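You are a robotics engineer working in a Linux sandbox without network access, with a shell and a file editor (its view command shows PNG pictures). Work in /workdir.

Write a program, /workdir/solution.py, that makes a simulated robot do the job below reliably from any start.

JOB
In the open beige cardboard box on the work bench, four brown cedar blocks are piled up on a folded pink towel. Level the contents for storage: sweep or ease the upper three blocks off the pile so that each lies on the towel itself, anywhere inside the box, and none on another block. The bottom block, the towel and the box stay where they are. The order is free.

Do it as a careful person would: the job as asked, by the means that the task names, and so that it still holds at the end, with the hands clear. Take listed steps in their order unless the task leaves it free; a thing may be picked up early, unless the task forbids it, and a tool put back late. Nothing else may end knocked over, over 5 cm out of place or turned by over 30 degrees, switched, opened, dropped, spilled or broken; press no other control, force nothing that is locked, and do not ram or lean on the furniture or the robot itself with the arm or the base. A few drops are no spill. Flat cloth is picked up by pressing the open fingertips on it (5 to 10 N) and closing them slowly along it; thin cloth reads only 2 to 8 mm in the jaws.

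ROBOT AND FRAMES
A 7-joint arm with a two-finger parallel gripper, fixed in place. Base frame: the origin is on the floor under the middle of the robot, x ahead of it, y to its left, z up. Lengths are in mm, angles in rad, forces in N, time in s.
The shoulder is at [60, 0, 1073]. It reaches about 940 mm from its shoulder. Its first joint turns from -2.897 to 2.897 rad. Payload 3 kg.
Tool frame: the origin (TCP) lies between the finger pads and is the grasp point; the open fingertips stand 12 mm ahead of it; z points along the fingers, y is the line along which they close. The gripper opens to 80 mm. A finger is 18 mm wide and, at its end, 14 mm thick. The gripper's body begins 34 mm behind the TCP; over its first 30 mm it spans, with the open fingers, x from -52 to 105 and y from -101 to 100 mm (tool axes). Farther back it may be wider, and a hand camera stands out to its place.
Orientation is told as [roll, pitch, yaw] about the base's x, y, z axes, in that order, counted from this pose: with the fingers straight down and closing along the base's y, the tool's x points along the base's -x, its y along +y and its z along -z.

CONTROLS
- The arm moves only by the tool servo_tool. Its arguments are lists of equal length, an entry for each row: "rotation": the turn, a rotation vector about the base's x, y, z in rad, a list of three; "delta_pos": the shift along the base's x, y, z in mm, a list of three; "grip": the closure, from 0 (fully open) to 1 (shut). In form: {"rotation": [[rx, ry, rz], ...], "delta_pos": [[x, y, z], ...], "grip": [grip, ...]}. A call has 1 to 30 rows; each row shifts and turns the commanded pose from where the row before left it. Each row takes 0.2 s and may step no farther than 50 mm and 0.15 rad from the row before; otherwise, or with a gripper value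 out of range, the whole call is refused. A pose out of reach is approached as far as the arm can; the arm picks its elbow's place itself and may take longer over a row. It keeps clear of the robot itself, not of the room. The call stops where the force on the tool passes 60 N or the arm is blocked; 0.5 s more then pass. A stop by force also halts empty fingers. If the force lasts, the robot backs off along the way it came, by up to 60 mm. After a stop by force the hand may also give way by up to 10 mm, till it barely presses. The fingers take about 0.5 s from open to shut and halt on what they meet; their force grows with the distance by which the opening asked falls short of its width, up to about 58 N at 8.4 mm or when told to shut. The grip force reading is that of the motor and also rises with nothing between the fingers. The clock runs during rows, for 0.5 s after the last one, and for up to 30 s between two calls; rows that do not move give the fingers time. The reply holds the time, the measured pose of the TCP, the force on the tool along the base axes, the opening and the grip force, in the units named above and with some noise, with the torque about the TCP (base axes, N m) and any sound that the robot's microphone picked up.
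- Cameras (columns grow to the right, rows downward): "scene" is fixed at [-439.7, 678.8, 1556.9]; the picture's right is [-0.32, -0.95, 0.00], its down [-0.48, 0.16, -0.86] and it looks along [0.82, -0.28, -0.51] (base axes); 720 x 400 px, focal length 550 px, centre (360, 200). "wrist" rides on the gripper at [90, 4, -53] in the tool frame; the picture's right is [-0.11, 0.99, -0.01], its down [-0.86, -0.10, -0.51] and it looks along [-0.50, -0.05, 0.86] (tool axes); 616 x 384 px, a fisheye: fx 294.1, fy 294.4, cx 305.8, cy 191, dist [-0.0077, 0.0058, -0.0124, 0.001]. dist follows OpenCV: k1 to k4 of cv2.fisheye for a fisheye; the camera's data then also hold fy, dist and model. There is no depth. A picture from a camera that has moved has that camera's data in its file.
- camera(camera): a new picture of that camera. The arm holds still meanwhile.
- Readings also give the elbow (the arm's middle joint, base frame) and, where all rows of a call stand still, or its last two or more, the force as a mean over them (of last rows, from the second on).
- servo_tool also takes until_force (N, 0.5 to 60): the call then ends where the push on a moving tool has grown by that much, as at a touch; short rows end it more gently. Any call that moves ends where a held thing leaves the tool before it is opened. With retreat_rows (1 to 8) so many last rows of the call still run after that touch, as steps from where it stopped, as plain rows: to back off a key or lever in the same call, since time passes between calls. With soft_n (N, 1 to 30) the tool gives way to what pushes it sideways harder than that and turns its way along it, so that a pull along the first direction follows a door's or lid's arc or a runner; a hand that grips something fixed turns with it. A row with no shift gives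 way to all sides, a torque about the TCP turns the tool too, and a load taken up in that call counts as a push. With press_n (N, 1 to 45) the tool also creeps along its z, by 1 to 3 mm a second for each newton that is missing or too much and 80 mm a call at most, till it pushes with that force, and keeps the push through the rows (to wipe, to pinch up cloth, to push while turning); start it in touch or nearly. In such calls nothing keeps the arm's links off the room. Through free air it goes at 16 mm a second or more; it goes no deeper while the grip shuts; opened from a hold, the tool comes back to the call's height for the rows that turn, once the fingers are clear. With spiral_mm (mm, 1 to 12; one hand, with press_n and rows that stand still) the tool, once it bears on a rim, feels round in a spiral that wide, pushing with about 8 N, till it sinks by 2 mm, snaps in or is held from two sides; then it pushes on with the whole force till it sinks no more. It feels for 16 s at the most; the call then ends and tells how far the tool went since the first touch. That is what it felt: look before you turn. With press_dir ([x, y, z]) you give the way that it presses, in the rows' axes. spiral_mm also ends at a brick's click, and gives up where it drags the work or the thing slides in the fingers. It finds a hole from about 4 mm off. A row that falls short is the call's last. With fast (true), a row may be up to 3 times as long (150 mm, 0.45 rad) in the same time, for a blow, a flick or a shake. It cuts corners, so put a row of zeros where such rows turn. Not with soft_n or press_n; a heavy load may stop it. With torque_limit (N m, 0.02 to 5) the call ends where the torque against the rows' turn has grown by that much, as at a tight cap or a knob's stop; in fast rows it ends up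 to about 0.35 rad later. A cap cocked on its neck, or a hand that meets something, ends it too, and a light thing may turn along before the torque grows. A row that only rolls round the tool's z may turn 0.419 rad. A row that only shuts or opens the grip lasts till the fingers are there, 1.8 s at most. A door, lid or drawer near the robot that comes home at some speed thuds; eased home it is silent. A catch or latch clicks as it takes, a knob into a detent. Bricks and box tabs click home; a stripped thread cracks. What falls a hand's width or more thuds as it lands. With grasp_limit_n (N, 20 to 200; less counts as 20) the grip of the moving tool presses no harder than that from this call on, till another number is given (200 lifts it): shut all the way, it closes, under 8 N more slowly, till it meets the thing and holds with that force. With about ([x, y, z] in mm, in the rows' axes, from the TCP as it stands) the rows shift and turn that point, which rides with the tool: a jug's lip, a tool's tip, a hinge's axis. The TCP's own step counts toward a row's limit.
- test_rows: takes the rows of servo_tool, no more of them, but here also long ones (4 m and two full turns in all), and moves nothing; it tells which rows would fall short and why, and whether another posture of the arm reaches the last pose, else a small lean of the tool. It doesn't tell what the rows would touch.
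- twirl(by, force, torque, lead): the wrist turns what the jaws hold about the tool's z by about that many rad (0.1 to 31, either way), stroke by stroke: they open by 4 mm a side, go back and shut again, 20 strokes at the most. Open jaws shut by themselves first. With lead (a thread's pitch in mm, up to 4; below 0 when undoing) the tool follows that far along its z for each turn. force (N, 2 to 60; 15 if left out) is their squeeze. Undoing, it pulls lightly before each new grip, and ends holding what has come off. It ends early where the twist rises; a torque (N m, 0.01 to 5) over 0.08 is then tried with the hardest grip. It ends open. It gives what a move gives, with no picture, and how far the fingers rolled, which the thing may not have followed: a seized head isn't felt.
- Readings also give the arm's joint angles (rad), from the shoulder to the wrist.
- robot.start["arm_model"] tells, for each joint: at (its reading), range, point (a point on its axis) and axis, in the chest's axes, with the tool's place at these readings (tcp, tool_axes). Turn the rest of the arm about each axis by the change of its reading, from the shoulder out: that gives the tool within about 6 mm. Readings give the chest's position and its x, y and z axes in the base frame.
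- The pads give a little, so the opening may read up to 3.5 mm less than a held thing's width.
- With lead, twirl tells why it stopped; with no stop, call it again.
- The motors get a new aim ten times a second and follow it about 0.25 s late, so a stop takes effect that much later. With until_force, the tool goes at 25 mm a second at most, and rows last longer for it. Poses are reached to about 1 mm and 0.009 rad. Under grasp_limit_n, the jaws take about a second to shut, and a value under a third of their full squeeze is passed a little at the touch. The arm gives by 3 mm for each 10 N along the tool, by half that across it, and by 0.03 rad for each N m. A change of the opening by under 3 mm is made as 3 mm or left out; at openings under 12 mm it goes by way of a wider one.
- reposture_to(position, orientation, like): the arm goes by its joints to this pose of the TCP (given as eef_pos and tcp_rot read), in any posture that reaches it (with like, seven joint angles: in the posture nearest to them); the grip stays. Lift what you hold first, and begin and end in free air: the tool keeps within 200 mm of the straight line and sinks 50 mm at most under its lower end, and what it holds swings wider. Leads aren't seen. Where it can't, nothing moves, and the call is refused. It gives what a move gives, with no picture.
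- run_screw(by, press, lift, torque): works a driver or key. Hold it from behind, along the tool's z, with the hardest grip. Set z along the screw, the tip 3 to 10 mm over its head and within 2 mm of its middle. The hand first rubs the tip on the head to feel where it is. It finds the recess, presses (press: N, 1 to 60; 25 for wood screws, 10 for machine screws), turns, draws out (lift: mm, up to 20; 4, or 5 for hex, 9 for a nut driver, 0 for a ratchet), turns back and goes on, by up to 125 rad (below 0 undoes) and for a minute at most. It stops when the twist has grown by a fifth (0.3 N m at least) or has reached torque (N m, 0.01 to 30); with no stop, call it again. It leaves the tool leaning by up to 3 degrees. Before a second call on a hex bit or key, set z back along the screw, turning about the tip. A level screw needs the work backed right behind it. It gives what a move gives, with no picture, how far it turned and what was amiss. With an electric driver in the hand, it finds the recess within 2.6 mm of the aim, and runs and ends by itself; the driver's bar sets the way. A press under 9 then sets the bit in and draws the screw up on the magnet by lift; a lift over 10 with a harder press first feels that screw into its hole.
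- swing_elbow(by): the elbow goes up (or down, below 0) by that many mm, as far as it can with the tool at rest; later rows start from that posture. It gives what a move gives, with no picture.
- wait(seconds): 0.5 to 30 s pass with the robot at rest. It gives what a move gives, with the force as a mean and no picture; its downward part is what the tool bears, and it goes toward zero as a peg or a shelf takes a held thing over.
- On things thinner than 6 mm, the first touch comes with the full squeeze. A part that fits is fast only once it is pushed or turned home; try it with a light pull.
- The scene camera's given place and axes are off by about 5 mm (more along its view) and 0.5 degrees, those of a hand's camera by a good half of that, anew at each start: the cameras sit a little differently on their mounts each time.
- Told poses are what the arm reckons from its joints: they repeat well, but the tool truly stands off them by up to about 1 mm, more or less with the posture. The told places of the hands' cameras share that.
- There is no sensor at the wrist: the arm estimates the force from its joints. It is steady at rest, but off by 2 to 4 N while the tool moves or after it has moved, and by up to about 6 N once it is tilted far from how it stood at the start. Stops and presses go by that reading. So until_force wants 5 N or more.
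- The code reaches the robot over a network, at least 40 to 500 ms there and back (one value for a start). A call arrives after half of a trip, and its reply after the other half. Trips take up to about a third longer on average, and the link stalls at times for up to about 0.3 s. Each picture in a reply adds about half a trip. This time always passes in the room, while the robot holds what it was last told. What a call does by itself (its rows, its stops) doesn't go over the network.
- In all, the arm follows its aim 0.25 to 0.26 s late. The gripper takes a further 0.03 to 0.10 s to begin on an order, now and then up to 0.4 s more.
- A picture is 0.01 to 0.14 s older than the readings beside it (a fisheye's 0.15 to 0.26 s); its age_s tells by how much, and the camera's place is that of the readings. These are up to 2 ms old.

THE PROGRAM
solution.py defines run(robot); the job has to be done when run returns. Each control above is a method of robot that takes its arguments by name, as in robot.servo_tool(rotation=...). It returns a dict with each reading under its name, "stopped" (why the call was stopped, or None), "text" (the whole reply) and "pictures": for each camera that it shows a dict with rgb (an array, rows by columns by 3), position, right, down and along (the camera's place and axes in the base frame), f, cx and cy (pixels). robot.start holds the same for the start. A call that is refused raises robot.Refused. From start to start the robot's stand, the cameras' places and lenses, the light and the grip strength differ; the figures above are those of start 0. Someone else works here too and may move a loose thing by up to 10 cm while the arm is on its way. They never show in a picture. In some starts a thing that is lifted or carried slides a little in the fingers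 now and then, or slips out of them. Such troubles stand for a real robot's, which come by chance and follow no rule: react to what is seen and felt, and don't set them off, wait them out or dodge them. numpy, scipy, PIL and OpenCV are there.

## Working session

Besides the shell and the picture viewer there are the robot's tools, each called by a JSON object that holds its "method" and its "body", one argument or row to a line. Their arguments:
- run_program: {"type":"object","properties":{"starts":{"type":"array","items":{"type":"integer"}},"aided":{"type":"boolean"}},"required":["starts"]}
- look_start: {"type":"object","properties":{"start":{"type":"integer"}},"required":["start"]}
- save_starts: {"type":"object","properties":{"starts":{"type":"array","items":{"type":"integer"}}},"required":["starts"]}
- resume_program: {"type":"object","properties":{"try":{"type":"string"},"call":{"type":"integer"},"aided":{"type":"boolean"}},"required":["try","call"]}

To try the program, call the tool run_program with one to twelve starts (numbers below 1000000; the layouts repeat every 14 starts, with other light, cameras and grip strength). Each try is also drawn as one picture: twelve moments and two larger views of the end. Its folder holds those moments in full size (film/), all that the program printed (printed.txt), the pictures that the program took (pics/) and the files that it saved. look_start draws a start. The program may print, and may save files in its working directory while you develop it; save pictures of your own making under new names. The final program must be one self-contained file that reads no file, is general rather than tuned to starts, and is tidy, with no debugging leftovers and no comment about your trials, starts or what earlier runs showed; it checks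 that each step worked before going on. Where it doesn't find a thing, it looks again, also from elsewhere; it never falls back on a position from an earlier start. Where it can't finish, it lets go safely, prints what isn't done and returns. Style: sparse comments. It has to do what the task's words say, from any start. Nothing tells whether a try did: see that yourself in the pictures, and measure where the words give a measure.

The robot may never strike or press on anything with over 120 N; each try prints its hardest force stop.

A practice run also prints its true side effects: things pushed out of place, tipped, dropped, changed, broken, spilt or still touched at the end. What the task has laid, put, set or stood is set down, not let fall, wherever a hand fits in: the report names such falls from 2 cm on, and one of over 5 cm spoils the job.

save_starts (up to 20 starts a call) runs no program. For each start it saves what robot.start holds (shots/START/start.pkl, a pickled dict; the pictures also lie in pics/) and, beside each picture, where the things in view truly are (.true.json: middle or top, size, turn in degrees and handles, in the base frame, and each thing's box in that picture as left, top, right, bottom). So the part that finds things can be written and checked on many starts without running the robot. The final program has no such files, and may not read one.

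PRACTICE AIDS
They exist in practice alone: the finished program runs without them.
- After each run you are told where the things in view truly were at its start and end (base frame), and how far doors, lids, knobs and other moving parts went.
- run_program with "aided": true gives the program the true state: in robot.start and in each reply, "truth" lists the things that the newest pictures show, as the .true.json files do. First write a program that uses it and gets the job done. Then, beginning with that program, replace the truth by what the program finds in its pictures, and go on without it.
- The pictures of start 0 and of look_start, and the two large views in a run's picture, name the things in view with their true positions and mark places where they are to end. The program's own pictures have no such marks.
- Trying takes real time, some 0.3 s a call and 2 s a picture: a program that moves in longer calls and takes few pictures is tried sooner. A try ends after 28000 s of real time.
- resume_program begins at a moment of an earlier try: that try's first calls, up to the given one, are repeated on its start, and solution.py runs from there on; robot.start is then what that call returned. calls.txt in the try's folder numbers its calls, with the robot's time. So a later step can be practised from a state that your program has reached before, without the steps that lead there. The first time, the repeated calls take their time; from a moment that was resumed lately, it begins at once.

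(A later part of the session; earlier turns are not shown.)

```bash
cd /workdir && ls && wc -l clean.py && sed -n 1,420p clean.py
```

```text
__pycache__
clean.py
clean_v1.py
clean_v2.py
dbg.py
e1.py
ends.py
ev.py
ev2.py
ev3.py
exp_head.py
last.sh
lib0.py
logs.sh
mkdbg.py
mont.py
pics
runs
shots
shove.py
solution.py
st.py
start0
summ.py
t1.py
t2.py
t3.py
t4.py
t5.py
t6.py
t7.py
t8.py
t9.py
794 clean.py
"""Level a pile of four cedar blocks on a towel in a box.

The hand camera maps the box by stereo. The shut fingers then make one stroke at a time: they sweep
the top block off the pile, or tip over a block that came to rest on its edge. The box is mapped
again after every stroke. Lengths are in mm, in the base frame.
"""
import heapq
import itertools
from dataclasses import dataclass, replace

import cv2
import numpy as np
from scipy import ndimage as ndi
from scipy.spatial.transform import Rotation as Rot

UP = np.array([0.0, 0.0, 1.0])
SHOULDER = np.array([60.0, 0.0, 1073.0])
TOOL_DOWN = np.diag([-1.0, 1.0, -1.0])
TIP = 12.0                               # fingertips ahead of the TCP
FINGERS = np.array([18.0, 28.0, 46.0])   # the shut fingers, up to the gripper's body
BLOCKS = 4
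SINK = 1.0                               # the pile's dent in the towel
STUCK = 20.0                             # the cost, in strokes, of a block left on its edge
SURVEY_HEIGHT = 220.0
BASELINE = 45.0
FOCAL, HALF_U, HALF_V, PAD = 300.0, 220, 165, 70   # the virtual top-down camera, in pixels


class GiveUp(Exception):
    pass


def heading(angle):
    return np.array([np.cos(angle), np.sin(angle), 0.0])


def angle_of(vector):
    return float(np.arctan2(vector[1], vector[0]))


def level_axes(angle):
    return np.array([heading(angle), heading(angle + np.pi / 2), UP])


def at_height(point, z):
    return np.array([point[0], point[1], z])


@dataclass
class Cuboid:
    centre: np.ndarray
    axes: np.ndarray    # one axis a row; a block's are its length, width and thickness
    size: np.ndarray

    def reach(self, direction):
        return np.abs(direction @ self.axes.T) @ self.size / 2

    def gap(self, other):
        normals = np.vstack([self.axes, other.axes])
        apart = np.abs(normals @ (other.centre - self.centre))
        return float(np.max(apart - self.reach(normals) - other.reach(normals)))

    def room(self, inner):
        """How far another cuboid keeps inside this one's outline."""
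        sides = self.axes[:2]
        out = np.abs(sides @ (inner.centre - self.centre)) + inner.reach(sides)
        return float(np.min(self.size[:2] / 2 - out))

    def moved(self, shift):
        return replace(self, centre=self.centre + shift)

    @property
    def top(self):
        return self.centre[2] + self.reach(UP)


def outline(points, z):
    """The smallest level rectangle round the points, long side first."""
    centre, size, degrees = cv2.minAreaRect(points[:, :2].astype(np.float32))
    angle = np.radians(degrees + 90 * (size[1] > size[0]))
    return Cuboid(at_height(centre, z), level_axes(angle), np.array([max(size), min(size), 0.0]))


# ---------------------------------------------------------------- pictures

def camera_axes(pic):
    return np.array([pic["right"], pic["down"], pic["along"]]).T


def log_colour(pic):
    return np.log(np.asarray(pic["rgb"], np.float32) + 12)


def blur(image, sigma):
    return cv2.GaussianBlur(image, (0, 0), sigma)


def chroma(image):
    image = blur(image, 0.8)
    return image[..., 0] - image[..., 1], image[..., 2] - image[..., 1]


def texture(image, fine, coarse):
    grey = blur(image.mean(2), fine)
    detail = grey - blur(grey, coarse)
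    return detail / np.sqrt(blur(detail ** 2, 0.8 * coarse) + 0.012 ** 2)


def sample(pic, points):
    """The hand camera's log colours at a grid of points."""
    local = (points - pic["position"]) @ camera_axes(pic)
    radius = np.hypot(local[..., 0], local[..., 1]) + 1e-9
    theta = np.arctan2(radius, local[..., 2])
    scale = theta * np.polyval([*pic["dist"][::-1], 1], theta ** 2) / radius
    x = pic["cx"] + pic["f"] * scale * local[..., 0]
    y = pic["cy"] + pic["fy"] * scale * local[..., 1]
    return cv2.remap(log_colour(pic), x.astype(np.float32), y.astype(np.float32), cv2.INTER_CUBIC)


def pixel_ray(pic, x, y):
    xy = np.array([(x - pic["cx"]) / pic["f"], (y - pic["cy"]) / pic.get("fy", pic["f"])])
    if pic.get("model") == "fisheye":
        xy = cv2.fisheye.undistortPoints(xy.reshape(1, 1, 2), np.eye(3), np.array(pic["dist"], float))
    ray = camera_axes(pic) @ np.append(xy, 1)
    return ray / np.linalg.norm(ray)


def opened(mask, size):
    return cv2.morphologyEx(mask.astype(np.uint8), cv2.MORPH_OPEN, np.ones((size, size), np.uint8)) > 0


def hull_of(mask):
    hull = cv2.convexHull(cv2.findNonZero(mask.astype(np.uint8)))
    return cv2.fillConvexPoly(np.zeros(mask.shape, np.uint8), hull, 1) > 0


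def spot_piles(pic):
    """Rays to brown patches set in convex pink ones, the likeliest first."""
    red, blue = chroma(log_colour(pic))
    pinkness = blue + 0.6 * red
    votes = np.zeros(red.shape)
    for level in np.arange(np.median(pinkness), pinkness.max(), 0.03):
        labels, _ = ndi.label(opened(pinkness > level, 3))
        for index, box in enumerate(ndi.find_objects(labels), 1):
            region = labels[box] == index
            if not 300 < region.sum() < 0.4 * red.size or np.median(red[box][region]) < 0.28:
                continue
            hull = hull_of(region)
            brown = hull & (blue[box] < np.median(blue[box][region]) - 0.2)
            brown = opened(brown & (red[box] > np.median(red[box][region]) - 0.25), 5)
            if 0.02 < brown.sum() / hull.sum() < 0.4 and (region | brown).sum() > 0.85 * hull.sum():
                votes[box] += brown
    labels, count = ndi.label(votes >= 2)
    patches = sorted((labels == i for i in range(1, count + 1)),
                     key=lambda patch: -votes[patch].max() * np.log(votes[patch].sum()))
    return [pixel_ray(pic, *ndi.center_of_mass(patch)[::-1]) for patch in patches]


def triangulate(sights):
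    across = [np.eye(3) - np.outer(ray, ray) for _, ray in sights]
    point = np.linalg.lstsq(sum(across), sum(a @ s[0] for a, s in zip(across, sights)), rcond=None)[0]
    miss = max(np.linalg.norm(a @ (point - s[0])) for a, s in zip(across, sights))
    return point, miss


# ---------------------------------------------------------------- stereo survey

def top_down_rays(axes, pad=0):
    u, v = np.meshgrid(np.arange(-HALF_U - pad, HALF_U + pad + 1), np.arange(-HALF_V - pad, HALF_V + pad + 1))
    return (u[..., None] * axes[0] + v[..., None] * axes[1]) / FOCAL - UP


def smooth_costs(costs, small=0.03, jump=0.5):
    """Semi-global aggregation of a (level, row, column) cost volume."""
    total = np.zeros_like(costs)
    for axis in (1, 2):
        lines = np.ascontiguousarray(np.moveaxis(costs, axis, 0))
        summed = np.zeros_like(lines)
        for step in (1, -1):
            path = np.zeros_like(lines[0])
            for i in range(len(lines))[::step]:
                best = np.minimum(path, jump)
                best[1:] = np.minimum(best[1:], path[:-1] + small)
                best[:-1] = np.minimum(best[:-1], path[1:] + small)
                path = lines[i] + best
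                path -= path.min(0)
                summed[i] += path
        total += np.moveaxis(summed, 0, axis)
    return total


def stereo_depth(pics, axes):
    """Depth under the first camera, from four more that stand round it."""
    def features(pic):
        image = sample(pic, pic["position"] + top_down_rays(axes, PAD))
        return np.dstack([0.5 * texture(image, 0.8, 3.5), *(2.5 * c for c in chroma(image))])

    middle, *others = map(features, pics)
    middle = middle[PAD:-PAD, PAD:-PAD]
    half, step = np.array([HALF_U, HALF_V]), 1.5
    depths = np.arange(SURVEY_HEIGHT - 115, SURVEY_HEIGHT + 45, step)
    costs = []
    for depth in depths:
        views = []
        for pic, other in zip(pics[1:], others):
            offset = axes @ (pics[0]["position"] - pic["position"])
            scale = depth / (depth - offset[2])
            shift = half + PAD + scale * (offset[:2] * FOCAL / depth - half)
            warped = cv2.warpAffine(other, np.c_[scale * np.eye(2), shift], middle.shape[1::-1],
                                    flags=cv2.INTER_LINEAR | cv2.WARP_INVERSE_MAP)
            unlike = cv2.transform(cv2.absdiff(warped, middle), np.ones((1, 3)))
            views.append(blur(np.minimum(unlike, 1.2), 1.5))
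        unhidden = np.minimum(views[0], views[2]) + np.minimum(views[1], views[3])
        costs.append(0.35 * unhidden + 0.075 * sum(views))
    costs = smooth_costs(np.array(costs))
    best = np.clip(costs.argmin(0), 1, len(depths) - 2)
    a, b, c = (np.take_along_axis(costs, best[None] + d, 0)[0] for d in (-1, 0, 1))
    return depths[best] + step * np.clip((a - c) / (2 * np.abs(a + c - 2 * b) + 1e-6), -1, 1)


def cloth_height(pics, rays, mask, guess):
    """The level at which the views agree best on the faint weave."""
    eye, box = pics[0]["position"], ndi.find_objects(mask.astype(int))[0]

    def agreement(z):
        views = [texture(sample(pic, eye + rays[box] * (eye[2] - z)), 1.2, 3)[mask[box]] for pic in pics]
        return np.var(sum(view / view.std() for view in views))

    return max(guess + np.arange(-16, 10, 1.5), key=agreement)


class Survey:
    """The towel and the blocks on it as seen from straight above."""

    def __init__(self, pics, yaw):
        self.pic, self.eye, self.axes = pics[0], pics[0]["position"], level_axes(yaw)
        rays = top_down_rays(self.axes)
        off_axis = np.hypot(rays[..., 0], rays[..., 1])
        image = sample(self.pic, self.eye + rays)
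        red, blue = chroma(image)
        pinkness = blue + 0.6 * red
        cloth = (off_axis < 0.45) & (pinkness > np.percentile(pinkness[off_axis < 0.45], 55))
        towel_red, towel_blue = np.median(red[cloth]), np.median(blue[cloth])
        lit = image[..., 0] > np.median(image[..., 0][cloth]) - 0.95
        labels, count = ndi.label(opened(lit & (blue > towel_blue - 0.22) & (red > towel_red - 0.32), 5))
        parts = 1 + np.flatnonzero(ndi.sum(cloth, labels, range(1, count + 1)) > 300)
        if not len(parts):
            raise GiveUp("the towel is not in view")
        pink = np.isin(labels, parts)
        inside = hull_of(pink)
        brown = opened(inside & (blue < towel_blue - 0.22), 9)
        if not brown.any():
            raise GiveUp("no block is in view")
        self.brown_below = (towel_blue + np.median(blue[brown])) / 2
        brown = opened(inside & (blue < self.brown_below), 7)
        self.depth = stereo_depth(pics, self.axes)
        self.points = self.eye + rays * self.depth[..., None]
        middle = pink & (off_axis < 0.3) & ~ndi.binary_dilation(brown, iterations=10)
        if middle.sum() < 500:
            raise GiveUp("too little of the towel is in view")
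        floor = cloth_height(pics, rays, middle, np.median(self.points[middle][:, 2]))
        edge_depth = self.eye[2] - floor + 18   # the towel is widest below its rounded top
        self.towel = outline(self.eye + rays[inside] * edge_depth, floor)
        over_towel = np.abs((self.points - self.towel.centre) @ self.towel.axes[:2].T) < self.towel.size[:2] / 2 + 8
        brown |= opened(over_towel.all(2) & (blue < self.brown_below) & (red > np.median(red[brown]) - 0.13), 9)
        self.brown = opened(brown & (self.points[..., 2] > floor - 3), 5)   # deep shadow looks brown, too
        self.bare = inside & ~brown

    def pile_face(self):
        """The highest block's top face, and the number of blocks that lie apart from it."""
        labels, count = ndi.label(self.brown)
        patches = [labels == i for i in range(1, count + 1)]
        z = self.points[..., 2]
        patches = [p for p in patches if opened(p, 15).sum() > 900 and np.median(z[p]) > self.towel.centre[2] + 8]
        if not patches:
            raise GiveUp("no block is in view")
        patch = max(patches, key=lambda p: np.median(z[p]))
        top = float(np.median(z[patch]))
        face = opened(ndi.binary_fill_holes(patch & (np.abs(z - top) < 8)), 5)
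        if not opened(face, 21).any():
            raise GiveUp("the pile's top is unclear")
        return outline(self.eye + top_down_rays(self.axes)[face] * (self.eye[2] - top), top), len(patches) - 1

    def likeness(self, pic):
        """The lesser of the shares of the blocks and of the towel that a later picture shows in place."""
        _, blue = chroma(sample(pic, self.points))
        rays = self.points - pic["position"]
        seen = np.abs(rays @ pic["down"]) < 0.58 * (rays @ pic["along"])
        heights = self.points[self.brown][:, 2:] - self.towel.centre[2]
        feet = self.points[self.brown] - UP * heights
        behind = self.points[self.brown] - rays[self.brown] * heights / rays[self.brown][:, 2:]
        x, y, _ = self.pixels(np.linspace(feet, behind, 8))
        unhidden = self.bare.copy()
        unhidden[y, x] = False
        parts = ((self.brown, blue < self.brown_below + 0.08), (unhidden, blue > self.brown_below))
        return min(np.mean(np.append(same[seen & ndi.binary_erosion(part, iterations=3)], 0)) for part, same in parts)

    def pixels(self, points):
        local = (points - self.eye) @ self.axes.T
        depth = -local[..., 2]
        x = np.clip(np.rint(HALF_U + FOCAL * local[..., 0] / depth), 0, 2 * HALF_U).astype(np.int32)
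        y = np.clip(np.rint(HALF_V + FOCAL * local[..., 1] / depth), 0, 2 * HALF_V).astype(np.int32)
        return x, y, depth

    def explained_by(self, blocks):
        mask = np.zeros_like(self.brown)
        for block in blocks:
            local = np.abs((self.points - block.centre) @ block.axes.T) - block.size / 2
            corners = block.centre + ((np.indices((2, 2, 2)).reshape(3, 8).T - 0.5) * block.size) @ block.axes
            hull = cv2.convexHull(np.c_[self.pixels(corners)[:2]])
            shape = cv2.fillConvexPoly(np.zeros(mask.shape, np.uint8), hull, 1) > 0
            mask |= shape & (local.max(2) < 7)
        return mask

    def match(self, centres, axes, size, taken):
        """For many poses of a block: the area that agrees with the survey, less the area that does not."""
        grid = np.stack(np.meshgrid(*[np.linspace(-0.46, 0.46, 8)] * 2), -1).reshape(-1, 2)
        eye = np.einsum("nij,nj->ni", axes, self.eye - centres)
        reward = (self.brown & ~taken).astype(float)
        score = 0.0
        for k in range(3):
            facing = np.maximum(np.abs(eye[:, k]) - size[k] / 2, 0) / np.linalg.norm(eye, axis=1)
            middle = centres + axes[:, k] * np.sign(eye[:, [k]]) * size[k] / 2
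            x, y, depth = self.pixels(middle[:, None] + (np.insert(grid, k, 0, 1) * size) @ axes)
            proud = (self.depth[y, x] - depth) * facing[:, None]
            fit = np.exp(-(proud / 5) ** 2)
            value = fit * reward[y, x] - (1 - fit) * (proud > 0)
            value = np.where(self.bare[y, x], -1, np.where(self.brown[y, x], value, fit - 0.7))
            score = score + value.mean(1) * facing * np.prod(size) / size[k]
        return score


def camera_error(survey, face, pics):
    """The hand camera's offset on its mount, from where other views find the pile's top face."""
    step, margin = 0.4, 50

    def patch(pic):
        u, v = (np.arange(-n, n + 1) * step for n in ((face.size[:2] / 2 - 2) / step).astype(int) + margin)
        return texture(sample(pic, face.centre + u[None, :, None] * face.axes[0] + v[:, None, None] * face.axes[1]),
                       1.5, 5)

    template = patch(survey.pic)[margin:-margin, margin:-margin]
    rows, shifts = [], []
    for pic in pics:
        _, likeness, _, peak = cv2.minMaxLoc(cv2.matchTemplate(patch(pic), template, cv2.TM_CCOEFF_NORMED))
        if likeness < 0.3:
            return None
        ray = face.centre - pic["position"]
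        onto_face = (np.eye(3) - np.outer(ray / ray[2], UP))[:2]
        rows.extend(onto_face @ (camera_axes(survey.pic) - camera_axes(pic)))
        shifts.extend((np.array(peak) - margin) * step @ face.axes[:2, :2])
    error = np.linalg.lstsq(rows, shifts, rcond=None)[0]
    return error if np.abs(rows @ error - shifts).max() < 2 else None


# ---------------------------------------------------------------- block poses

class Fitter:
    """Fits blocks to a survey. A pose is x, y, the lift over the towel, roll, pitch and yaw."""

    def __init__(self, survey, base):
        self.survey, self.base, self.size = survey, base, base.size
        self.floor = base.centre[2] - base.size[2] / 2 + SINK
        self.rng = np.random.default_rng(0)

    def placed(self, poses):
        axes = Rot.from_euler("xyz", poses[:, 3:]).as_matrix().transpose(0, 2, 1)
        return poses[:, :3] + np.outer(self.floor + np.abs(axes[:, :, 2]) @ self.size / 2, UP), axes

    def block(self, pose):
        centres, axes = self.placed(pose[None])
        return Cuboid(centres[0], axes[0], self.size)

    def refine(self, seeds, low, high, others, penalty):
        taken = self.survey.explained_by(others)
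        core = (np.indices((3, 3, 3)).reshape(3, -1).T - 1) * (self.size / 2 - 3)

        def rate(poses):
            centres, axes = self.placed(poses)
            points = centres[:, None] + core @ axes
            overlap = sum((np.abs((points - b.centre) @ b.axes.T) < b.size / 2).all(2).sum(1) for b in others)
            lean = np.arccos(np.clip(np.abs(axes[:, :, 2]).max(1), 0.95, 1))
            return self.survey.match(centres, axes, self.size, taken) - 30 * overlap - 200 * lean - penalty(poses)

        seeds = np.clip(seeds, low, high)
        poses = seeds[np.argsort(-rate(seeds))[:24]]
        for spread in np.geomspace(1, 0.1, 14):
            noise = self.rng.normal(size=(len(poses), 40, 6)) * (self.rng.random((len(poses), 40, 6)) < 0.6)
            noise[:, 0] = 0
            trials = np.clip(poses[:, None] + noise * spread * [5, 5, 3, 0.15, 0.1, 0.2], low, high)
            scores = rate(trials.reshape(-1, 6)).reshape(len(poses), -1)
            poses, scores = trials[np.arange(len(poses)), scores.argmax(1)], scores.max(1)
        return poses[scores.argmax()], scores.max()

    def pile(self):
        """The blocks on the bottom block's place, from the bottom up."""
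        length, width, thick = self.size
        home = np.array([*self.base.centre[:2], 0, 0, 0, angle_of(self.base.axes[0])])
        slack = np.array([25, 25, 10, 0.25, 0.2, 0.6])
        low, high = home - slack, home + slack + [0, 0, (BLOCKS - 1) * thick, 0, 0, 0]
        seeds = self.rng.uniform(low, high, (3000, 6)) * [1, 1, 1, 0, 0, 1]
        pose, score = self.refine(seeds, low, high, [], lambda p: 20 * np.linalg.norm(p[:, :2] - home[:2], axis=1))
        if score < 0.2 * length * width:
            raise GiveUp("the pile is not in its place")
        top = self.block(pose)
        below = int(np.clip(np.rint((top.centre[2] - self.base.centre[2]) / thick), 0, BLOCKS - 1))
        return [self.base.moved(UP * thick * i) for i in range(below)] + [top]

    def loose(self, pile, on_edge_first):
        """The blocks that are off the pile, fitted one by one and then once more, with their scores."""
        poses, scores = {}, {}
        for i in list(range(BLOCKS - len(pile))) * 2:
            others = pile + [self.block(pose) for j, pose in poses.items() if j != i]
            spots = self.survey.points[self.survey.brown & ~self.survey.explained_by(others)]
            if len(spots) < 100:
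                return [], [-np.inf]
            seeds = self.rng.uniform(0, np.pi, (5000, 6))
            seeds[:, :2] = spots[self.rng.integers(len(spots), size=len(seeds)), :2]
            seeds[:, 2] = self.rng.uniform(-6, 3, len(seeds))
            seeds[:4000, 4] = seeds[4000:, 3] = seeds[:1000, 3] = 0
```

```bash
cd /workdir && sed -n 420,900p clean.py; cat mkdbg.py; cat logs.sh; cat t5.py
```

```text
            seeds[:4000, 4] = seeds[4000:, 3] = seeds[:1000, 3] = 0
            seeds[1000:2500, 3] = np.pi / 2
            seeds[3500:4000, 2] = self.rng.uniform(0, self.size[1], 500)
            seeds[0] = poses.get(i, seeds[0])
            low, high = np.full(6, -np.inf), np.full(6, np.inf)
            low[2], high[2] = -16, self.size[1]
            if on_edge_first and not poses:
                low[3:5], high[3:5] = (1.3, -0.2), (1.85, 0.2)
            poses[i], scores[i] = self.refine(seeds, low, high, others, lambda p: 10 * np.maximum(p[:, 2] - 3, 0))
        return [self.block(pose) for pose in poses.values()], list(scores.values())

    def blocks(self):
        pile = self.pile()
        # two blocks on edge, side by side, look much like one raised flat block
        readings = [self.loose(pile, on_edge_first) for on_edge_first in (False, True)]
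        readings = [r for r in readings if all(score > 0.25 * self.size[0] * self.size[2] for score in r[1])]
        if not readings:
            raise GiveUp("not every block can be made out")
        return pile, max(readings, key=lambda r: sum(r[1]))[0]


# ---------------------------------------------------------------- strokes

@dataclass
class Stroke:
    kind: str
    start: np.ndarray   # of the fingertips
    end: np.ndarray
    result: Cuboid      # where the block should come to rest
    cost: float


class Planner:
    def __init__(self, towel, pile, loose, blocked):
        self.towel, self.pile, self.loose, self.blocked = towel, pile, loose, blocked
        self.length, self.width, self.thick = self.size = pile[0].size
        self.level = pile[0].centre[2] + self.thick / 2
        self.upright = [b for b in loose if not self.lies_flat(b)]

    def lies_flat(self, block):
        return abs(block.axes[2, 2]) > 0.87 and block.top < self.level + 0.55 * self.thick

    def laid(self, place, yaw):
        return Cuboid(at_height(place, self.level - self.thick / 2), level_axes(yaw), self.size)

    def cheapest(self, kind, paths, result, others):
        """A list of the best stroke among the (start, end, cost) paths; empty if the fingers have no room."""
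        cost = 1 + 1.5 * np.exp(-self.towel.room(result) / 5)
        if self.lies_flat(result):
            cost += 4 * np.exp(-min(result.gap(b) for b in others) / 4)
        strokes = []
        for start, end, extra in paths:
            swept = Cuboid(at_height((start + end) / 2, start[2] + FINGERS[2] / 2), level_axes(angle_of(end - start)),
                           FINGERS + [np.linalg.norm((end - start)[:2]), 0, 0])
            clear = min(swept.gap(b) for b in others)
            if clear > 2 and self.towel.room(swept) > -6 and all(np.linalg.norm(start - p) > 4 for p in self.blocked):
                strokes.append(Stroke(kind, start, end, result, cost + extra + 2 * np.exp(1 - clear / 2)))
        return sorted(strokes, key=lambda s: s.cost)[:1]

    def sweeps(self):
        """Strokes that sweep the top block off the pile."""
        *under, block = self.pile
        last = len(under) == 1
        found = []
        for quarter in range(4):
            yaw = angle_of(block.axes[0])
            way, endwise = heading(yaw + quarter * np.pi / 2), quarter % 2 == 0
            edge = (under[0].centre - block.centre) @ way + under[0].reach(way)
            result = self.laid(block.centre + way * (edge + (block.reach(way) + 7 if last else 32)), yaw)
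            # from higher up a block lands best sideways; the last one lands clear of the bottom block endwise
            awkward = 6 * (endwise != last)
            paths = []
            for run_up, height, cost in ((20, 0.42, 0), (20, 0.6, 0.5), (10, 0.42, 1), (5, 0.42, 2), (5, 0.6, 2.5)):
                middle = block.centre + UP * (height - 0.5) * self.thick - way * FINGERS[0] / 2
                paths.append((middle - way * (block.reach(way) + run_up),
                              middle + way * (edge + (11 if endwise else 15)), cost + awkward))
            found += self.cheapest("sweep", paths, result, under + self.loose)
        return found

    @staticmethod
    def hinge(block):
        """Which of a block's two longer axes lies more nearly level."""
        return int(abs(block.axes[1, 2]) < abs(block.axes[0, 2]))

    def tips(self, block, others):
        """Strokes that roll a block over one of its level edges onto a broad face."""
        hinge, found = self.hinge(block), []
        tall = self.size[1 - hinge]
        for turn in (np.pi / 2, -np.pi / 2):
            yaw = angle_of(block.axes[hinge]) + turn
            way, side = level_axes(yaw)[:2]
            to_go = 1 - np.arctan2(block.axes[2] @ way, block.axes[2, 2]) % np.pi / np.pi
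            if to_go > 0.7:     # it leans far the other way
                continue
            travel = (tall + self.thick) * to_go + 4
            result = self.laid(block.centre + way * travel, yaw + np.pi / 2 * (1 - hinge))
            z = max(min(block.top, self.level - self.thick + tall) - 9, self.level + 5)
            paths = []
            for offset in (0, 10, -10):
                middle = at_height(block.centre, z) + side * offset - way * FINGERS[0] / 2
                paths.append((middle - way * (block.reach(way) + 5),
                              middle + way * max(travel - tall / 2 + 4, 12) + UP * 6, abs(offset) / 20))
            found += self.cheapest("tip", paths, result, others)
        return found

    def slides(self, block, others):
        """Strokes that push a block along itself, off its prop or to where it can be tipped."""
        rubbing = min(0, *(block.gap(b) for b in others)) - 4
        aside = (FINGERS[1] - self.thick) / 2
        found = []
        for turn in (0, np.pi):
            way, side = level_axes(angle_of(block.axes[self.hinge(block)]) + turn)[:2]
            for travel in (18, 35, self.length + 8):
                result = block.moved(way * travel)
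                if min(result.gap(b) for b in others) < rubbing:
                    break
                dropped = self.laid(result.centre, angle_of(block.axes[0]))
                if abs(block.axes[2, 2]) > 0.6 and min(dropped.gap(b) for b in others) > 2:
                    result = dropped
                paths = []
                for offset in (0, aside + 4, -aside - 4, aside + 7, -aside - 7):
                    start = (at_height(block.centre, max(self.level + 5.5, block.centre[2])) + side * offset
                             - way * (block.reach(way) + FINGERS[0] / 2))
                    paths.append((start - way * 6, start + way * travel, 0.5 + travel / 100 + abs(offset) / 15))
                found += self.cheapest("slide", paths, result, others)
        return found

    def laying(self):
        """The first of the cheapest series of tips and slides that lays the loose blocks flat."""
        order = itertools.count()
        best, least = None, STUCK * len(self.upright)
        queue = [(0, next(order), 0, None, self.loose, ())]
        for _ in range(800):
            if not queue or queue[0][0] >= least:
                break
            _, _, spent, first, blocks, slid = heapq.heappop(queue)
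            for i, block in enumerate(blocks):
                if self.lies_flat(block):
                    continue
                others = self.pile + blocks[:i] + blocks[i + 1:]
                for stroke in self.tips(block, others) + ([] if i in slid else self.slides(block, others)):
                    after, cost = blocks[:i] + [stroke.result] + blocks[i + 1:], spent + stroke.cost
                    left = sum(not self.lies_flat(b) for b in after)
                    if cost + STUCK * left < least:
                        best, least = first or stroke, cost + STUCK * left
                    heapq.heappush(queue, (cost + 1.5 * left, next(order), cost, first or stroke, after, (*slid, i)))
        return best

    def best(self):
        sweep = min(self.sweeps() if len(self.pile) > 1 else [], key=lambda s: s.cost, default=None)
        return sweep if sweep and sweep.cost < 7 else self.laying() or sweep


# ---------------------------------------------------------------- the arm

class Arm:
    def __init__(self, robot):
        self.robot, self.state = robot, robot.start
        _, self.tilt, self.yaw = self.state["tcp_rot"]
        pic = robot.start["pictures"]["wrist"]
        self.camera_mount = self.rotation.T @ (pic["position"] - self.position)
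        self.camera_error = np.zeros(3)
        # the tool's tilt at which the hand camera takes in the whole box below it
        upper_edge = self.rotation.T @ pixel_ray(pic, pic["cx"], 0)
        self.look_down = max(0.52, 0.58 + np.arctan2(-upper_edge[0], upper_edge[2]))

    @property
    def position(self):
        return np.array(self.state["eef_pos"], float)

    @property
    def rotation(self):
        return Rot.from_euler("xyz", self.state["tcp_rot"]).as_matrix() @ TOOL_DOWN

    @staticmethod
    def tool_axes(yaw, tilt):
        return Rot.from_euler("xyz", [0, tilt, yaw]).as_matrix() @ TOOL_DOWN

    @staticmethod
    def easy_yaw(yaw, place):
        """This yaw or its opposite, whichever the wrist has room for there."""
        least = angle_of(place - SHOULDER) + 0.15
        return least + (yaw - least) % np.pi

    def move(self, target, yaw=None, tilt=None, grip=0.0, step=40.0, rest=0, **guard):
        """Go straight to a pose; tells whether the tool got there."""
        yaw, tilt = self.yaw if yaw is None else yaw, self.tilt if tilt is None else tilt
        shift = target - self.position
        count = int(np.ceil(max(np.linalg.norm(shift) / step, np.hypot(yaw - self.yaw, tilt - self.tilt) / 0.12, 1)))
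        poses = [self.rotation] + [self.tool_axes(*p) for p in
                                   np.linspace([self.yaw, self.tilt], [yaw, tilt], count + 1)[1:]]
        turns = [Rot.from_matrix(b @ a.T).as_rotvec() for a, b in zip(poses, poses[1:])]
        turns = [(t / max(1, np.linalg.norm(t) / 0.148)).tolist() for t in turns] + [[0, 0, 0]] * rest
        shifts = [(shift / count).tolist()] * count + [[0, 0, 0]] * rest
        for i in range(0, len(turns), 30):
            self.state = self.robot.servo_tool(rotation=turns[i:i + 30], delta_pos=shifts[i:i + 30],
                                               grip=[grip] * len(turns[i:i + 30]), **guard)
            _, self.tilt, reached = self.state["tcp_rot"]
            meant = self.yaw + (yaw - self.yaw) / 2
            self.yaw = meant + (reached - meant + np.pi) % (2 * np.pi) - np.pi
            if self.state["stopped"]:
                return False
        return np.linalg.norm(target - self.position) < 4 and np.hypot(yaw - self.yaw, tilt - self.tilt) < 0.05

    def rise(self, z):
        if z > self.position[2] + 1:
            self.move(at_height(self.position, z), grip=float(self.state["grip_width"] < 40), step=25)

    def picture(self):
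        pic = dict(self.robot.camera(camera="wrist")["pictures"]["wrist"])
        pic["position"] = np.array(pic["position"], float) + camera_axes(pic) @ self.camera_error
        return pic

    def look_from(self, eye, yaw, slant=0.0):
        tilt = self.look_down - slant
        self.move(eye - self.tool_axes(yaw, tilt) @ self.camera_mount, yaw, tilt, rest=2)
        return self.picture()


# ---------------------------------------------------------------- the job

class Job:
    def __init__(self, robot):
        self.robot, self.arm = robot, Arm(robot)
        self.towel = self.base = None
        self.blocked, self.put_off = [], []
        self.left = "the upper three blocks are still on the pile"

    def vantage_points(self, height):
        """Places to look down from: over what the scene camera suggests, then all along the bench."""
        hand = np.array(self.robot.start["eef_pos"])
        ahead = angle_of(hand - SHOULDER)
        pic = self.robot.camera(camera="scene")["pictures"]["scene"]
        hints = [at_height(pic["position"] + ray * (hand[2] - 200 - pic["position"][2]) / ray[2] - SHOULDER, 0)
                 for ray in spot_piles(pic) if ray[2] < -0.1]
        places = [(angle_of(hint), np.linalg.norm(hint)) for hint in hints]
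        places = [(way, out) for way, out in places if abs(way - ahead) < 1.2 and 300 < out < 900][:2]
        places += [(ahead + turn, 580) for turn in (0, 0.5, -0.5, 1, -1)]
        return [at_height(SHOULDER, height) + heading(way) * np.clip(out, 500, 680) for way, out in places]

    def locate(self):
        """The rough place of the blocks, from two views high over the bench."""
        height = max(SHOULDER[2] + 260, self.robot.start["eef_pos"][2] + 150)
        self.arm.rise(height - 90)
        for eye in self.vantage_points(height):
            yaw = angle_of(eye - SHOULDER) + 2.3
            sights = []
            for place in (eye, eye - heading(angle_of(eye - SHOULDER)) * 90):
                pic = self.arm.look_from(place, yaw)
                rays = spot_piles(pic)
                if not rays:
                    break
                sights.append([(pic["position"], ray) for ray in rays[:2]])
            else:
                for pair in itertools.product(*sights):
                    point, miss = triangulate(pair)
                    if miss < 8 and 200 < height - point[2] < 800 and np.linalg.norm((point - eye)[:2]) < 350:
                        return point, yaw
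        raise GiveUp("the box was not found")

    def survey(self, eye, yaw):
        """Map the box, moving over the towel's middle if that lies elsewhere."""
        for _ in range(4):
            ring = [self.arm.look_from(eye + heading(yaw + k * np.pi / 2) * BASELINE, yaw) for k in range(4)]
            survey = Survey([self.arm.look_from(eye, yaw)] + ring, yaw)
            better = survey.towel.centre + UP * SURVEY_HEIGHT
            lengthwise = self.arm.easy_yaw(angle_of(survey.towel.axes[0]), better)
            if np.linalg.norm(better - eye) < 28 and abs(np.sin(lengthwise - yaw)) < 0.3:
                return survey
            eye, yaw = at_height(better, max(better[2], eye[2] - 25)), lengthwise
        raise GiveUp("the towel could not be mapped")

    def measure(self):
        """Find the pile, the camera's offset and the blocks' size."""
        place, yaw = self.locate()
        survey = self.survey(place + UP * (SURVEY_HEIGHT - 48), yaw)
        face, _ = survey.pile_face()
        yaw, distance = self.arm.yaw, survey.eye[2] - face.centre[2]
        pics = [self.arm.look_from(face.centre + distance * (UP * np.cos(slant) - heading(y) * np.sin(slant)), y, slant)
                for y, slant in ((yaw - np.pi / 2, 0), (yaw - np.pi / 2, 0.52), (yaw, 0.52))]
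        error = camera_error(survey, face, pics)
        if error is None:
            raise GiveUp("the views of the pile do not agree")
        self.arm.camera_error = self.arm.camera_error + error
        self.towel = survey.towel.moved(camera_axes(survey.pic) @ error)
        survey = self.survey_towel()
        face, apart = survey.pile_face()
        self.towel = survey.towel
        foot = self.towel.centre[2] - SINK
        size = face.size + [1, 1, (face.centre[2] - foot) / max(BLOCKS - apart, 1)]
        if not 0.25 < size[2] / size[1] < 0.9:
            raise GiveUp("the pile does not look like one of flat blocks")
        self.base = Cuboid(at_height(face.centre, foot + size[2] / 2), face.axes, size)
        return survey

    def survey_towel(self, aside=0.0):
        eye = self.towel.centre + UP * SURVEY_HEIGHT + self.towel.axes[0] * aside
        return self.survey(eye, self.arm.easy_yaw(angle_of(self.towel.axes[0]), eye))

    def follow_box(self, towel):
        """Carry the bottom block's place along if the box has been moved."""
        shift = at_height(towel.centre - self.towel.centre, 0)
        turn = (angle_of(towel.axes[0]) - angle_of(self.towel.axes[0]) + np.pi / 2) % np.pi - np.pi / 2
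        if np.linalg.norm(shift) > 6 or abs(turn) > 0.08:
            self.base, self.towel = (replace(c.moved(shift), axes=c.axes @ level_axes(turn))
                                     for c in (self.base, self.towel))

    def observe(self):
        """A survey and the blocks in it; after a failure it looks again from elsewhere."""
        for attempt, aside in enumerate((0.0, 15.0, -15.0, 0.0)):
            try:
                if self.base is None:
                    survey = self.measure()
                elif attempt < 3:
                    survey = self.survey_towel(aside)
                else:
                    place, yaw = self.locate()
                    survey = self.survey(at_height(place, self.towel.centre[2] + SURVEY_HEIGHT), yaw)
                self.follow_box(survey.towel)
                return survey, *Fitter(survey, self.base).blocks()
            except GiveUp as error:
                reason = error
                print(f"Looking again: {reason}.")
        raise reason

    def perform(self, stroke, survey):
        arm = self.arm
        start, end = stroke.start + UP * TIP, stroke.end + UP * TIP
        over = self.base.centre[2] + BLOCKS * self.base.size[2] + TIP + 10
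        yaw = arm.easy_yaw(angle_of(end - start), start)
        arm.move(at_height(start, arm.position[2]), yaw, 0.0, rest=1)
        confirmed = any(np.linalg.norm(stroke.start - p) < 5 for p in self.put_off)
        if survey.likeness(arm.picture()) < (0.55 if confirmed else 0.8):
            print("The blocks seem to have been moved.")
            self.put_off.append(stroke.start)
            return
        if (arm.move(at_height(start, over), yaw, 0.0, grip=1.0, rest=4)
                and arm.move(start, yaw, 0.0, grip=1.0, step=10, until_force=8)):
            if stroke.kind == "sweep":  # brisk, so that the pile has no time to lean on the soft towel
                arm.move(end, yaw, 0.0, grip=1.0, step=49)
            else:
                arm.move(end, yaw, 0.0, grip=1.0, step=8, until_force=10)
        else:
            print("The fingers could not get down beside the block.")
            self.blocked.append(stroke.start)
        arm.rise(over + 15)

    def level(self):
        for strokes_left in range(16, -1, -1):
            survey, pile, loose = self.observe()
            planner = Planner(self.towel, pile, loose, self.blocked)
            if len(pile) == 1 and not planner.upright:
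                return
            self.left = f"{len(pile) - 1} block(s) still on the pile, {len(planner.upright)} off it but not flat"
            stroke = planner.best()
            if stroke is None:
                raise GiveUp("there is no room for another stroke")
            if strokes_left:
                print(f"{self.left}: {stroke.kind}")
                self.perform(stroke, survey)
        raise GiveUp("the strokes did not bring the blocks down")

    def withdraw(self):
        if self.towel is not None:
            self.arm.rise(self.towel.centre[2] + SURVEY_HEIGHT)


def run(robot):
    job = Job(robot)
    try:
        job.level()
        print("Done: all four blocks lie flat on the towel.")
    except (GiveUp, robot.Refused) as reason:
        print(f"Not done: {job.left} ({reason}).")
    job.withdraw()
# builds the practice version: clean.py plus logging to files
open('solution.py','w').write(open('clean.py').read()+open('dbg.py').read())
n=$(ls runs | cut -d_ -f1 | sort | tail -1)
for d in runs/${n}_*; do echo $d; cat $d/${1:-log.txt}; done
import pickle,sys,re,time,numpy as np,clean as S
from multiprocessing import Pool
def one(run):
    D=pickle.load(open(f'runs/{run}/surveys.pkl','rb'))
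    line=[l for l in open(f'runs/{run}/log.txt') if l.startswith('base')][0]
    c,size=[np.array(x.split(),float) for x in re.findall(r'\[(.*?)\]',line)[:2]]
    V=[S.Survey(d[0],d[1]) for d in D[1:]]
    f,_=V[0].pile_face(); base=S.Cuboid(c,f.axes,size); towel=V[0].towel; sg=np.sign(towel.axes[0,0])
    def fmt(b):
        q=towel.axes@(b.centre-c); return f"({sg*q[0]:.0f},{sg*q[1]:.0f},{q[2]:.0f} t{np.degrees(np.arccos(min(1,abs(b.axes[2,2])))):.0f})"
    o=run+'\n'
    for v in V[1:]:
        t=time.time()
        try: pile,loose=S.Fitter(v,base).blocks()
        except S.GiveUp as e: o+=f'  {e}\n'; continue
        if len(pile)==4: continue
        t1=time.time(); s=S.Planner(towel,pile,loose,[]).best()
        o+=f" n{len(pile)}"+''.join(map(fmt,pile[-1:]+loose))+(f" {s.kind} {s.cost:.1f}{fmt(s.result)}" if s else '')+f" {t1-t:.0f}+{time.time()-t1:.0f}s\n"
    return o
with Pool(4) as p: print(''.join(p.map(one,sys.argv[1:])))
```

```bash
cd /workdir && cat dbg.py; ls runs/018_start211 runs/018_start211/film; cat runs/018_start211/printed.txt; ls runs/018_start211/pics | head -150 | tr '\n' ' '; head -30 runs/018_start211/calls.txt
```

```text
import pickle as _pk
_log=open('log.txt','w'); _data=[]
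def _fmt(job,b):
    q=job.towel.axes@(b.centre-job.base.centre); sg=np.sign(job.towel.axes[0,0])
    return f"({sg*q[0]:.0f},{sg*q[1]:.0f},{q[2]:.0f} t{np.degrees(np.arccos(min(1,abs(b.axes[2,2])))):.0f})"
def _truth(job):
    sg=np.sign(job.towel.axes[0,0]); o=''
    for x in job.arm.state.get('truth',[]):
        if x['name']=='cedar block':
            q=job.towel.axes@(x['centre']-job.base.centre); o+=f"({sg*q[0]:.0f},{sg*q[1]:.0f},{q[2]:.0f} t{x['tilt']})"
    return o
_obs=Job.observe
def _o(job):
    first=job.base is None
    r=_obs(job)
    if first: print('base',job.base.centre.round(1),job.base.size.round(1),'err',job.arm.camera_error.round(1),'towel',job.towel.size.round(),file=_log)
    print(f' n{len(r[1])}',''.join(_fmt(job,b) for b in r[1][-1:]+r[2]),'T',_truth(job),file=_log,flush=True)
    return r
Job.observe=_o
_per=Job.perform
def _p(job,s,v):
    print('  ',s.kind,f'{np.degrees(angle_of(s.end-s.start)):.0f}deg c{s.cost:.1f} ->',_fmt(job,s.result),end='',file=_log,flush=True)
    _per(job,s,v)
Job.perform=_p
_si=Survey.__init__
def _s(self,pics,yaw):
    _data.append((pics,yaw)); _pk.dump(_data,open('surveys.pkl','wb')); _si(self,pics,yaw)
Survey.__init__=_s
_mv=Arm.move
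def _m(arm,t,*a,**k):
    r=_mv(arm,t,*a,**k)
    if not r: print(' [short',(arm.position-t).round(1),arm.state['stopped'],k,']',file=_log,flush=True)
    return r
Arm.move=_m
runs/018_start211:
calls.txt
film
film.png
pics
printed.txt
solution.py

runs/018_start211/film:
00_0s.png
01_10s.png
02_31s.png
03_43s.png
04_54s.png
05_72s.png
06_91s.png
07_108s.png
08_120s.png
09_138s.png
10_167s.png
11_179s.png
3 block(s) still on the pile, 0 off it but not flat: sweep
2 block(s) still on the pile, 1 off it but not flat: sweep
1 block(s) still on the pile, 2 off it but not flat: slide
1 block(s) still on the pile, 2 off it but not flat: tip
1 block(s) still on the pile, 1 off it but not flat: slide
1 block(s) still on the pile, 1 off it but not flat: sweep
Not done: 0 block(s) still on the pile, 1 off it but not flat (there is no room for another stroke).
000_scene.json 000_scene.png 000_wrist.json 000_wrist.png 002_scene.json 002_scene.png 005_wrist.json 005_wrist.png 007_wrist.json 007_wrist.png 009_wrist.json 009_wrist.png 012_wrist.json 012_wrist.png 014_wrist.json 014_wrist.png 016_wrist.json 016_wrist.png 018_wrist.json 018_wrist.png 021_wrist.json 021_wrist.png 023_wrist.json 023_wrist.png 026_wrist.json 026_wrist.png 028_wrist.json 028_wrist.png 030_wrist.json 030_wrist.png 032_wrist.json 032_wrist.png 035_wrist.json 035_wrist.png 037_wrist.json 037_wrist.png 040_wrist.json 040_wrist.png 047_wrist.json 047_wrist.png 049_wrist.json 049_wrist.png 051_wrist.json 051_wrist.png 054_wrist.json 054_wrist.png 056_wrist.json 056_wrist.png 059_wrist.json 059_wrist.png 066_wrist.json 066_wrist.png 069_wrist.json 069_wrist.png 071_wrist.json 071_wrist.png 073_wrist.json 073_wrist.png 075_wrist.json 075_wrist.png 078_wrist.json 078_wrist.png 086_wrist.json 086_wrist.png 088_wrist.json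 088_wrist.png 090_wrist.json 090_wrist.png 092_wrist.json 092_wrist.png 095_wrist.json 095_wrist.png 098_wrist.json 098_wrist.png 105_wrist.json 105_wrist.png 107_wrist.json 107_wrist.png 110_wrist.json 110_wrist.png 112_wrist.json 112_wrist.png 114_wrist.json 114_wrist.png 117_wrist.json 117_wrist.png 124_wrist.json 124_wrist.png 126_wrist.json 126_wrist.png 129_wrist.json 129_wrist.png 131_wrist.json 131_wrist.png 133_wrist.json 133_wrist.png 136_wrist.json 136_wrist.png 143_wrist.json 143_wrist.png 145_wrist.json 145_wrist.png 147_wrist.json 147_wrist.png 149_wrist.json 149_wrist.png 151_wrist.json 151_wrist.png 1 3.2 s servo_tool
2 3.2 s camera
3 9.5 s servo_tool
4 9.6 s camera
5 11.2 s servo_tool
6 11.3 s camera
7 14.2 s servo_tool
8 14.3 s camera
9 15.7 s servo_tool
10 15.7 s camera
11 17.1 s servo_tool
12 17.2 s camera
13 18.6 s servo_tool
14 18.6 s camera
15 20.0 s servo_tool
16 20.1 s camera
17 25.4 s servo_tool
18 25.4 s camera
19 27.4 s servo_tool
20 27.5 s camera
21 31.2 s servo_tool
22 31.3 s camera
23 33.3 s servo_tool
24 33.4 s camera
25 34.8 s servo_tool
26 34.8 s camera
27 36.2 s servo_tool
28 36.3 s camera
29 37.7 s servo_tool
30 37.8 s camera
```

View /workdir/runs/018_start211/film.png

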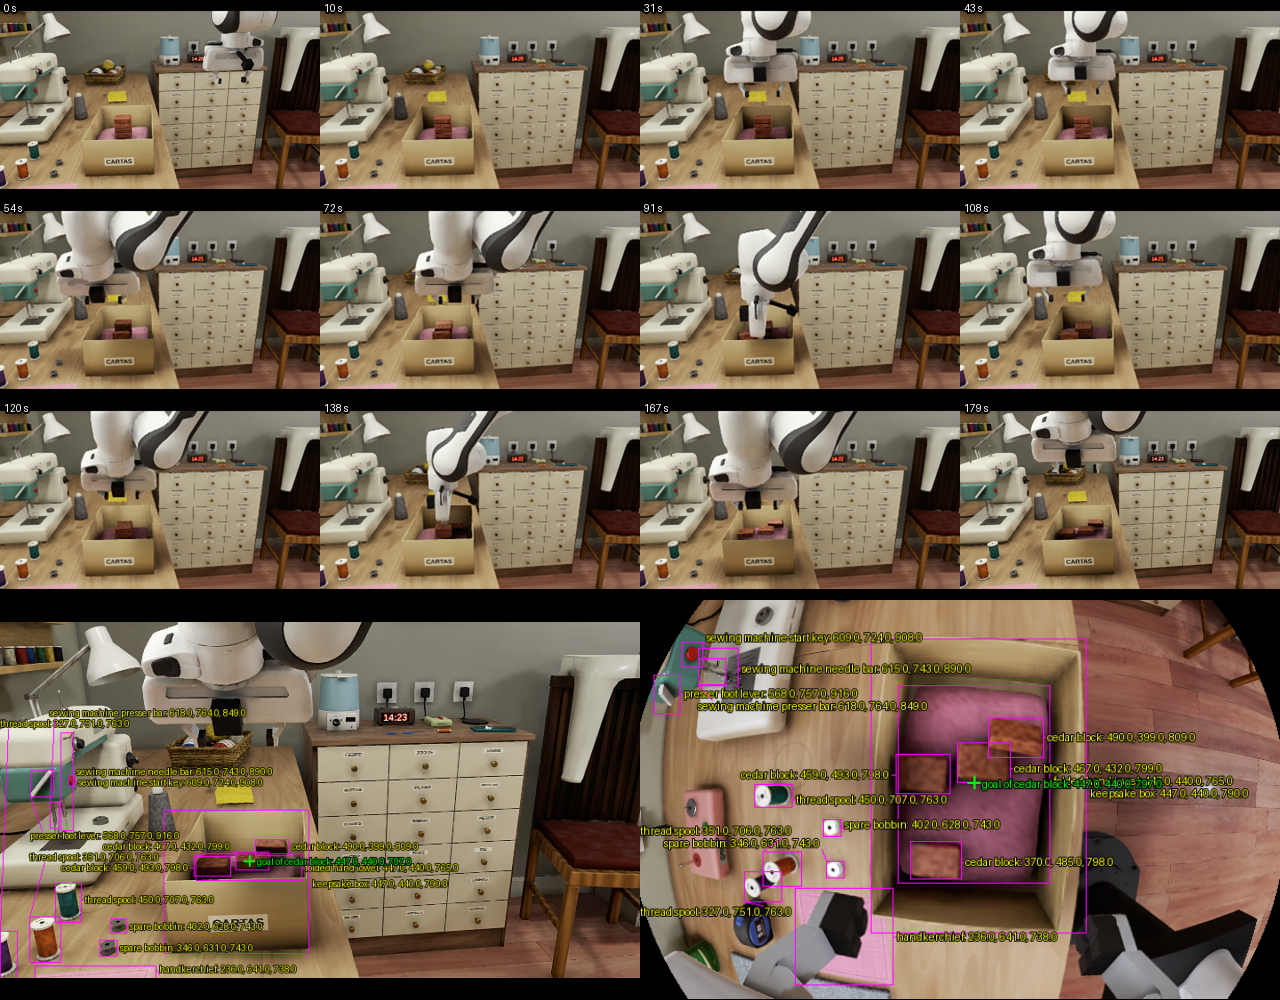

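```bash
cd /workdir && cat > seq.py <<'E'
import sys,glob,cv2,numpy as np
run=sys.argv[1]; ids=sys.argv[2:]
ims=[]
for i in ids:
    im=cv2.imread(f'runs/{run}/pics/{int(i):03d}_wrist.png')
    im=cv2.resize(im[20:330,180:440],None,fx=1.5,fy=1.5,interpolation=cv2.INTER_CUBIC)
    cv2.putText(im,i,(5,20),0,0.7,(0,255,255),2); ims.append(im)
while len(ims)%4: ims.append(ims[0]*0)
cv2.imwrite('pics/seq.png',np.vstack([np.hstack(ims[i:i+4]) for i in range(0,len(ims),4)]))
E
python3 seq.py 018_start211 37 56 75 95 114 133 151 147
```

```text
(no output)
```

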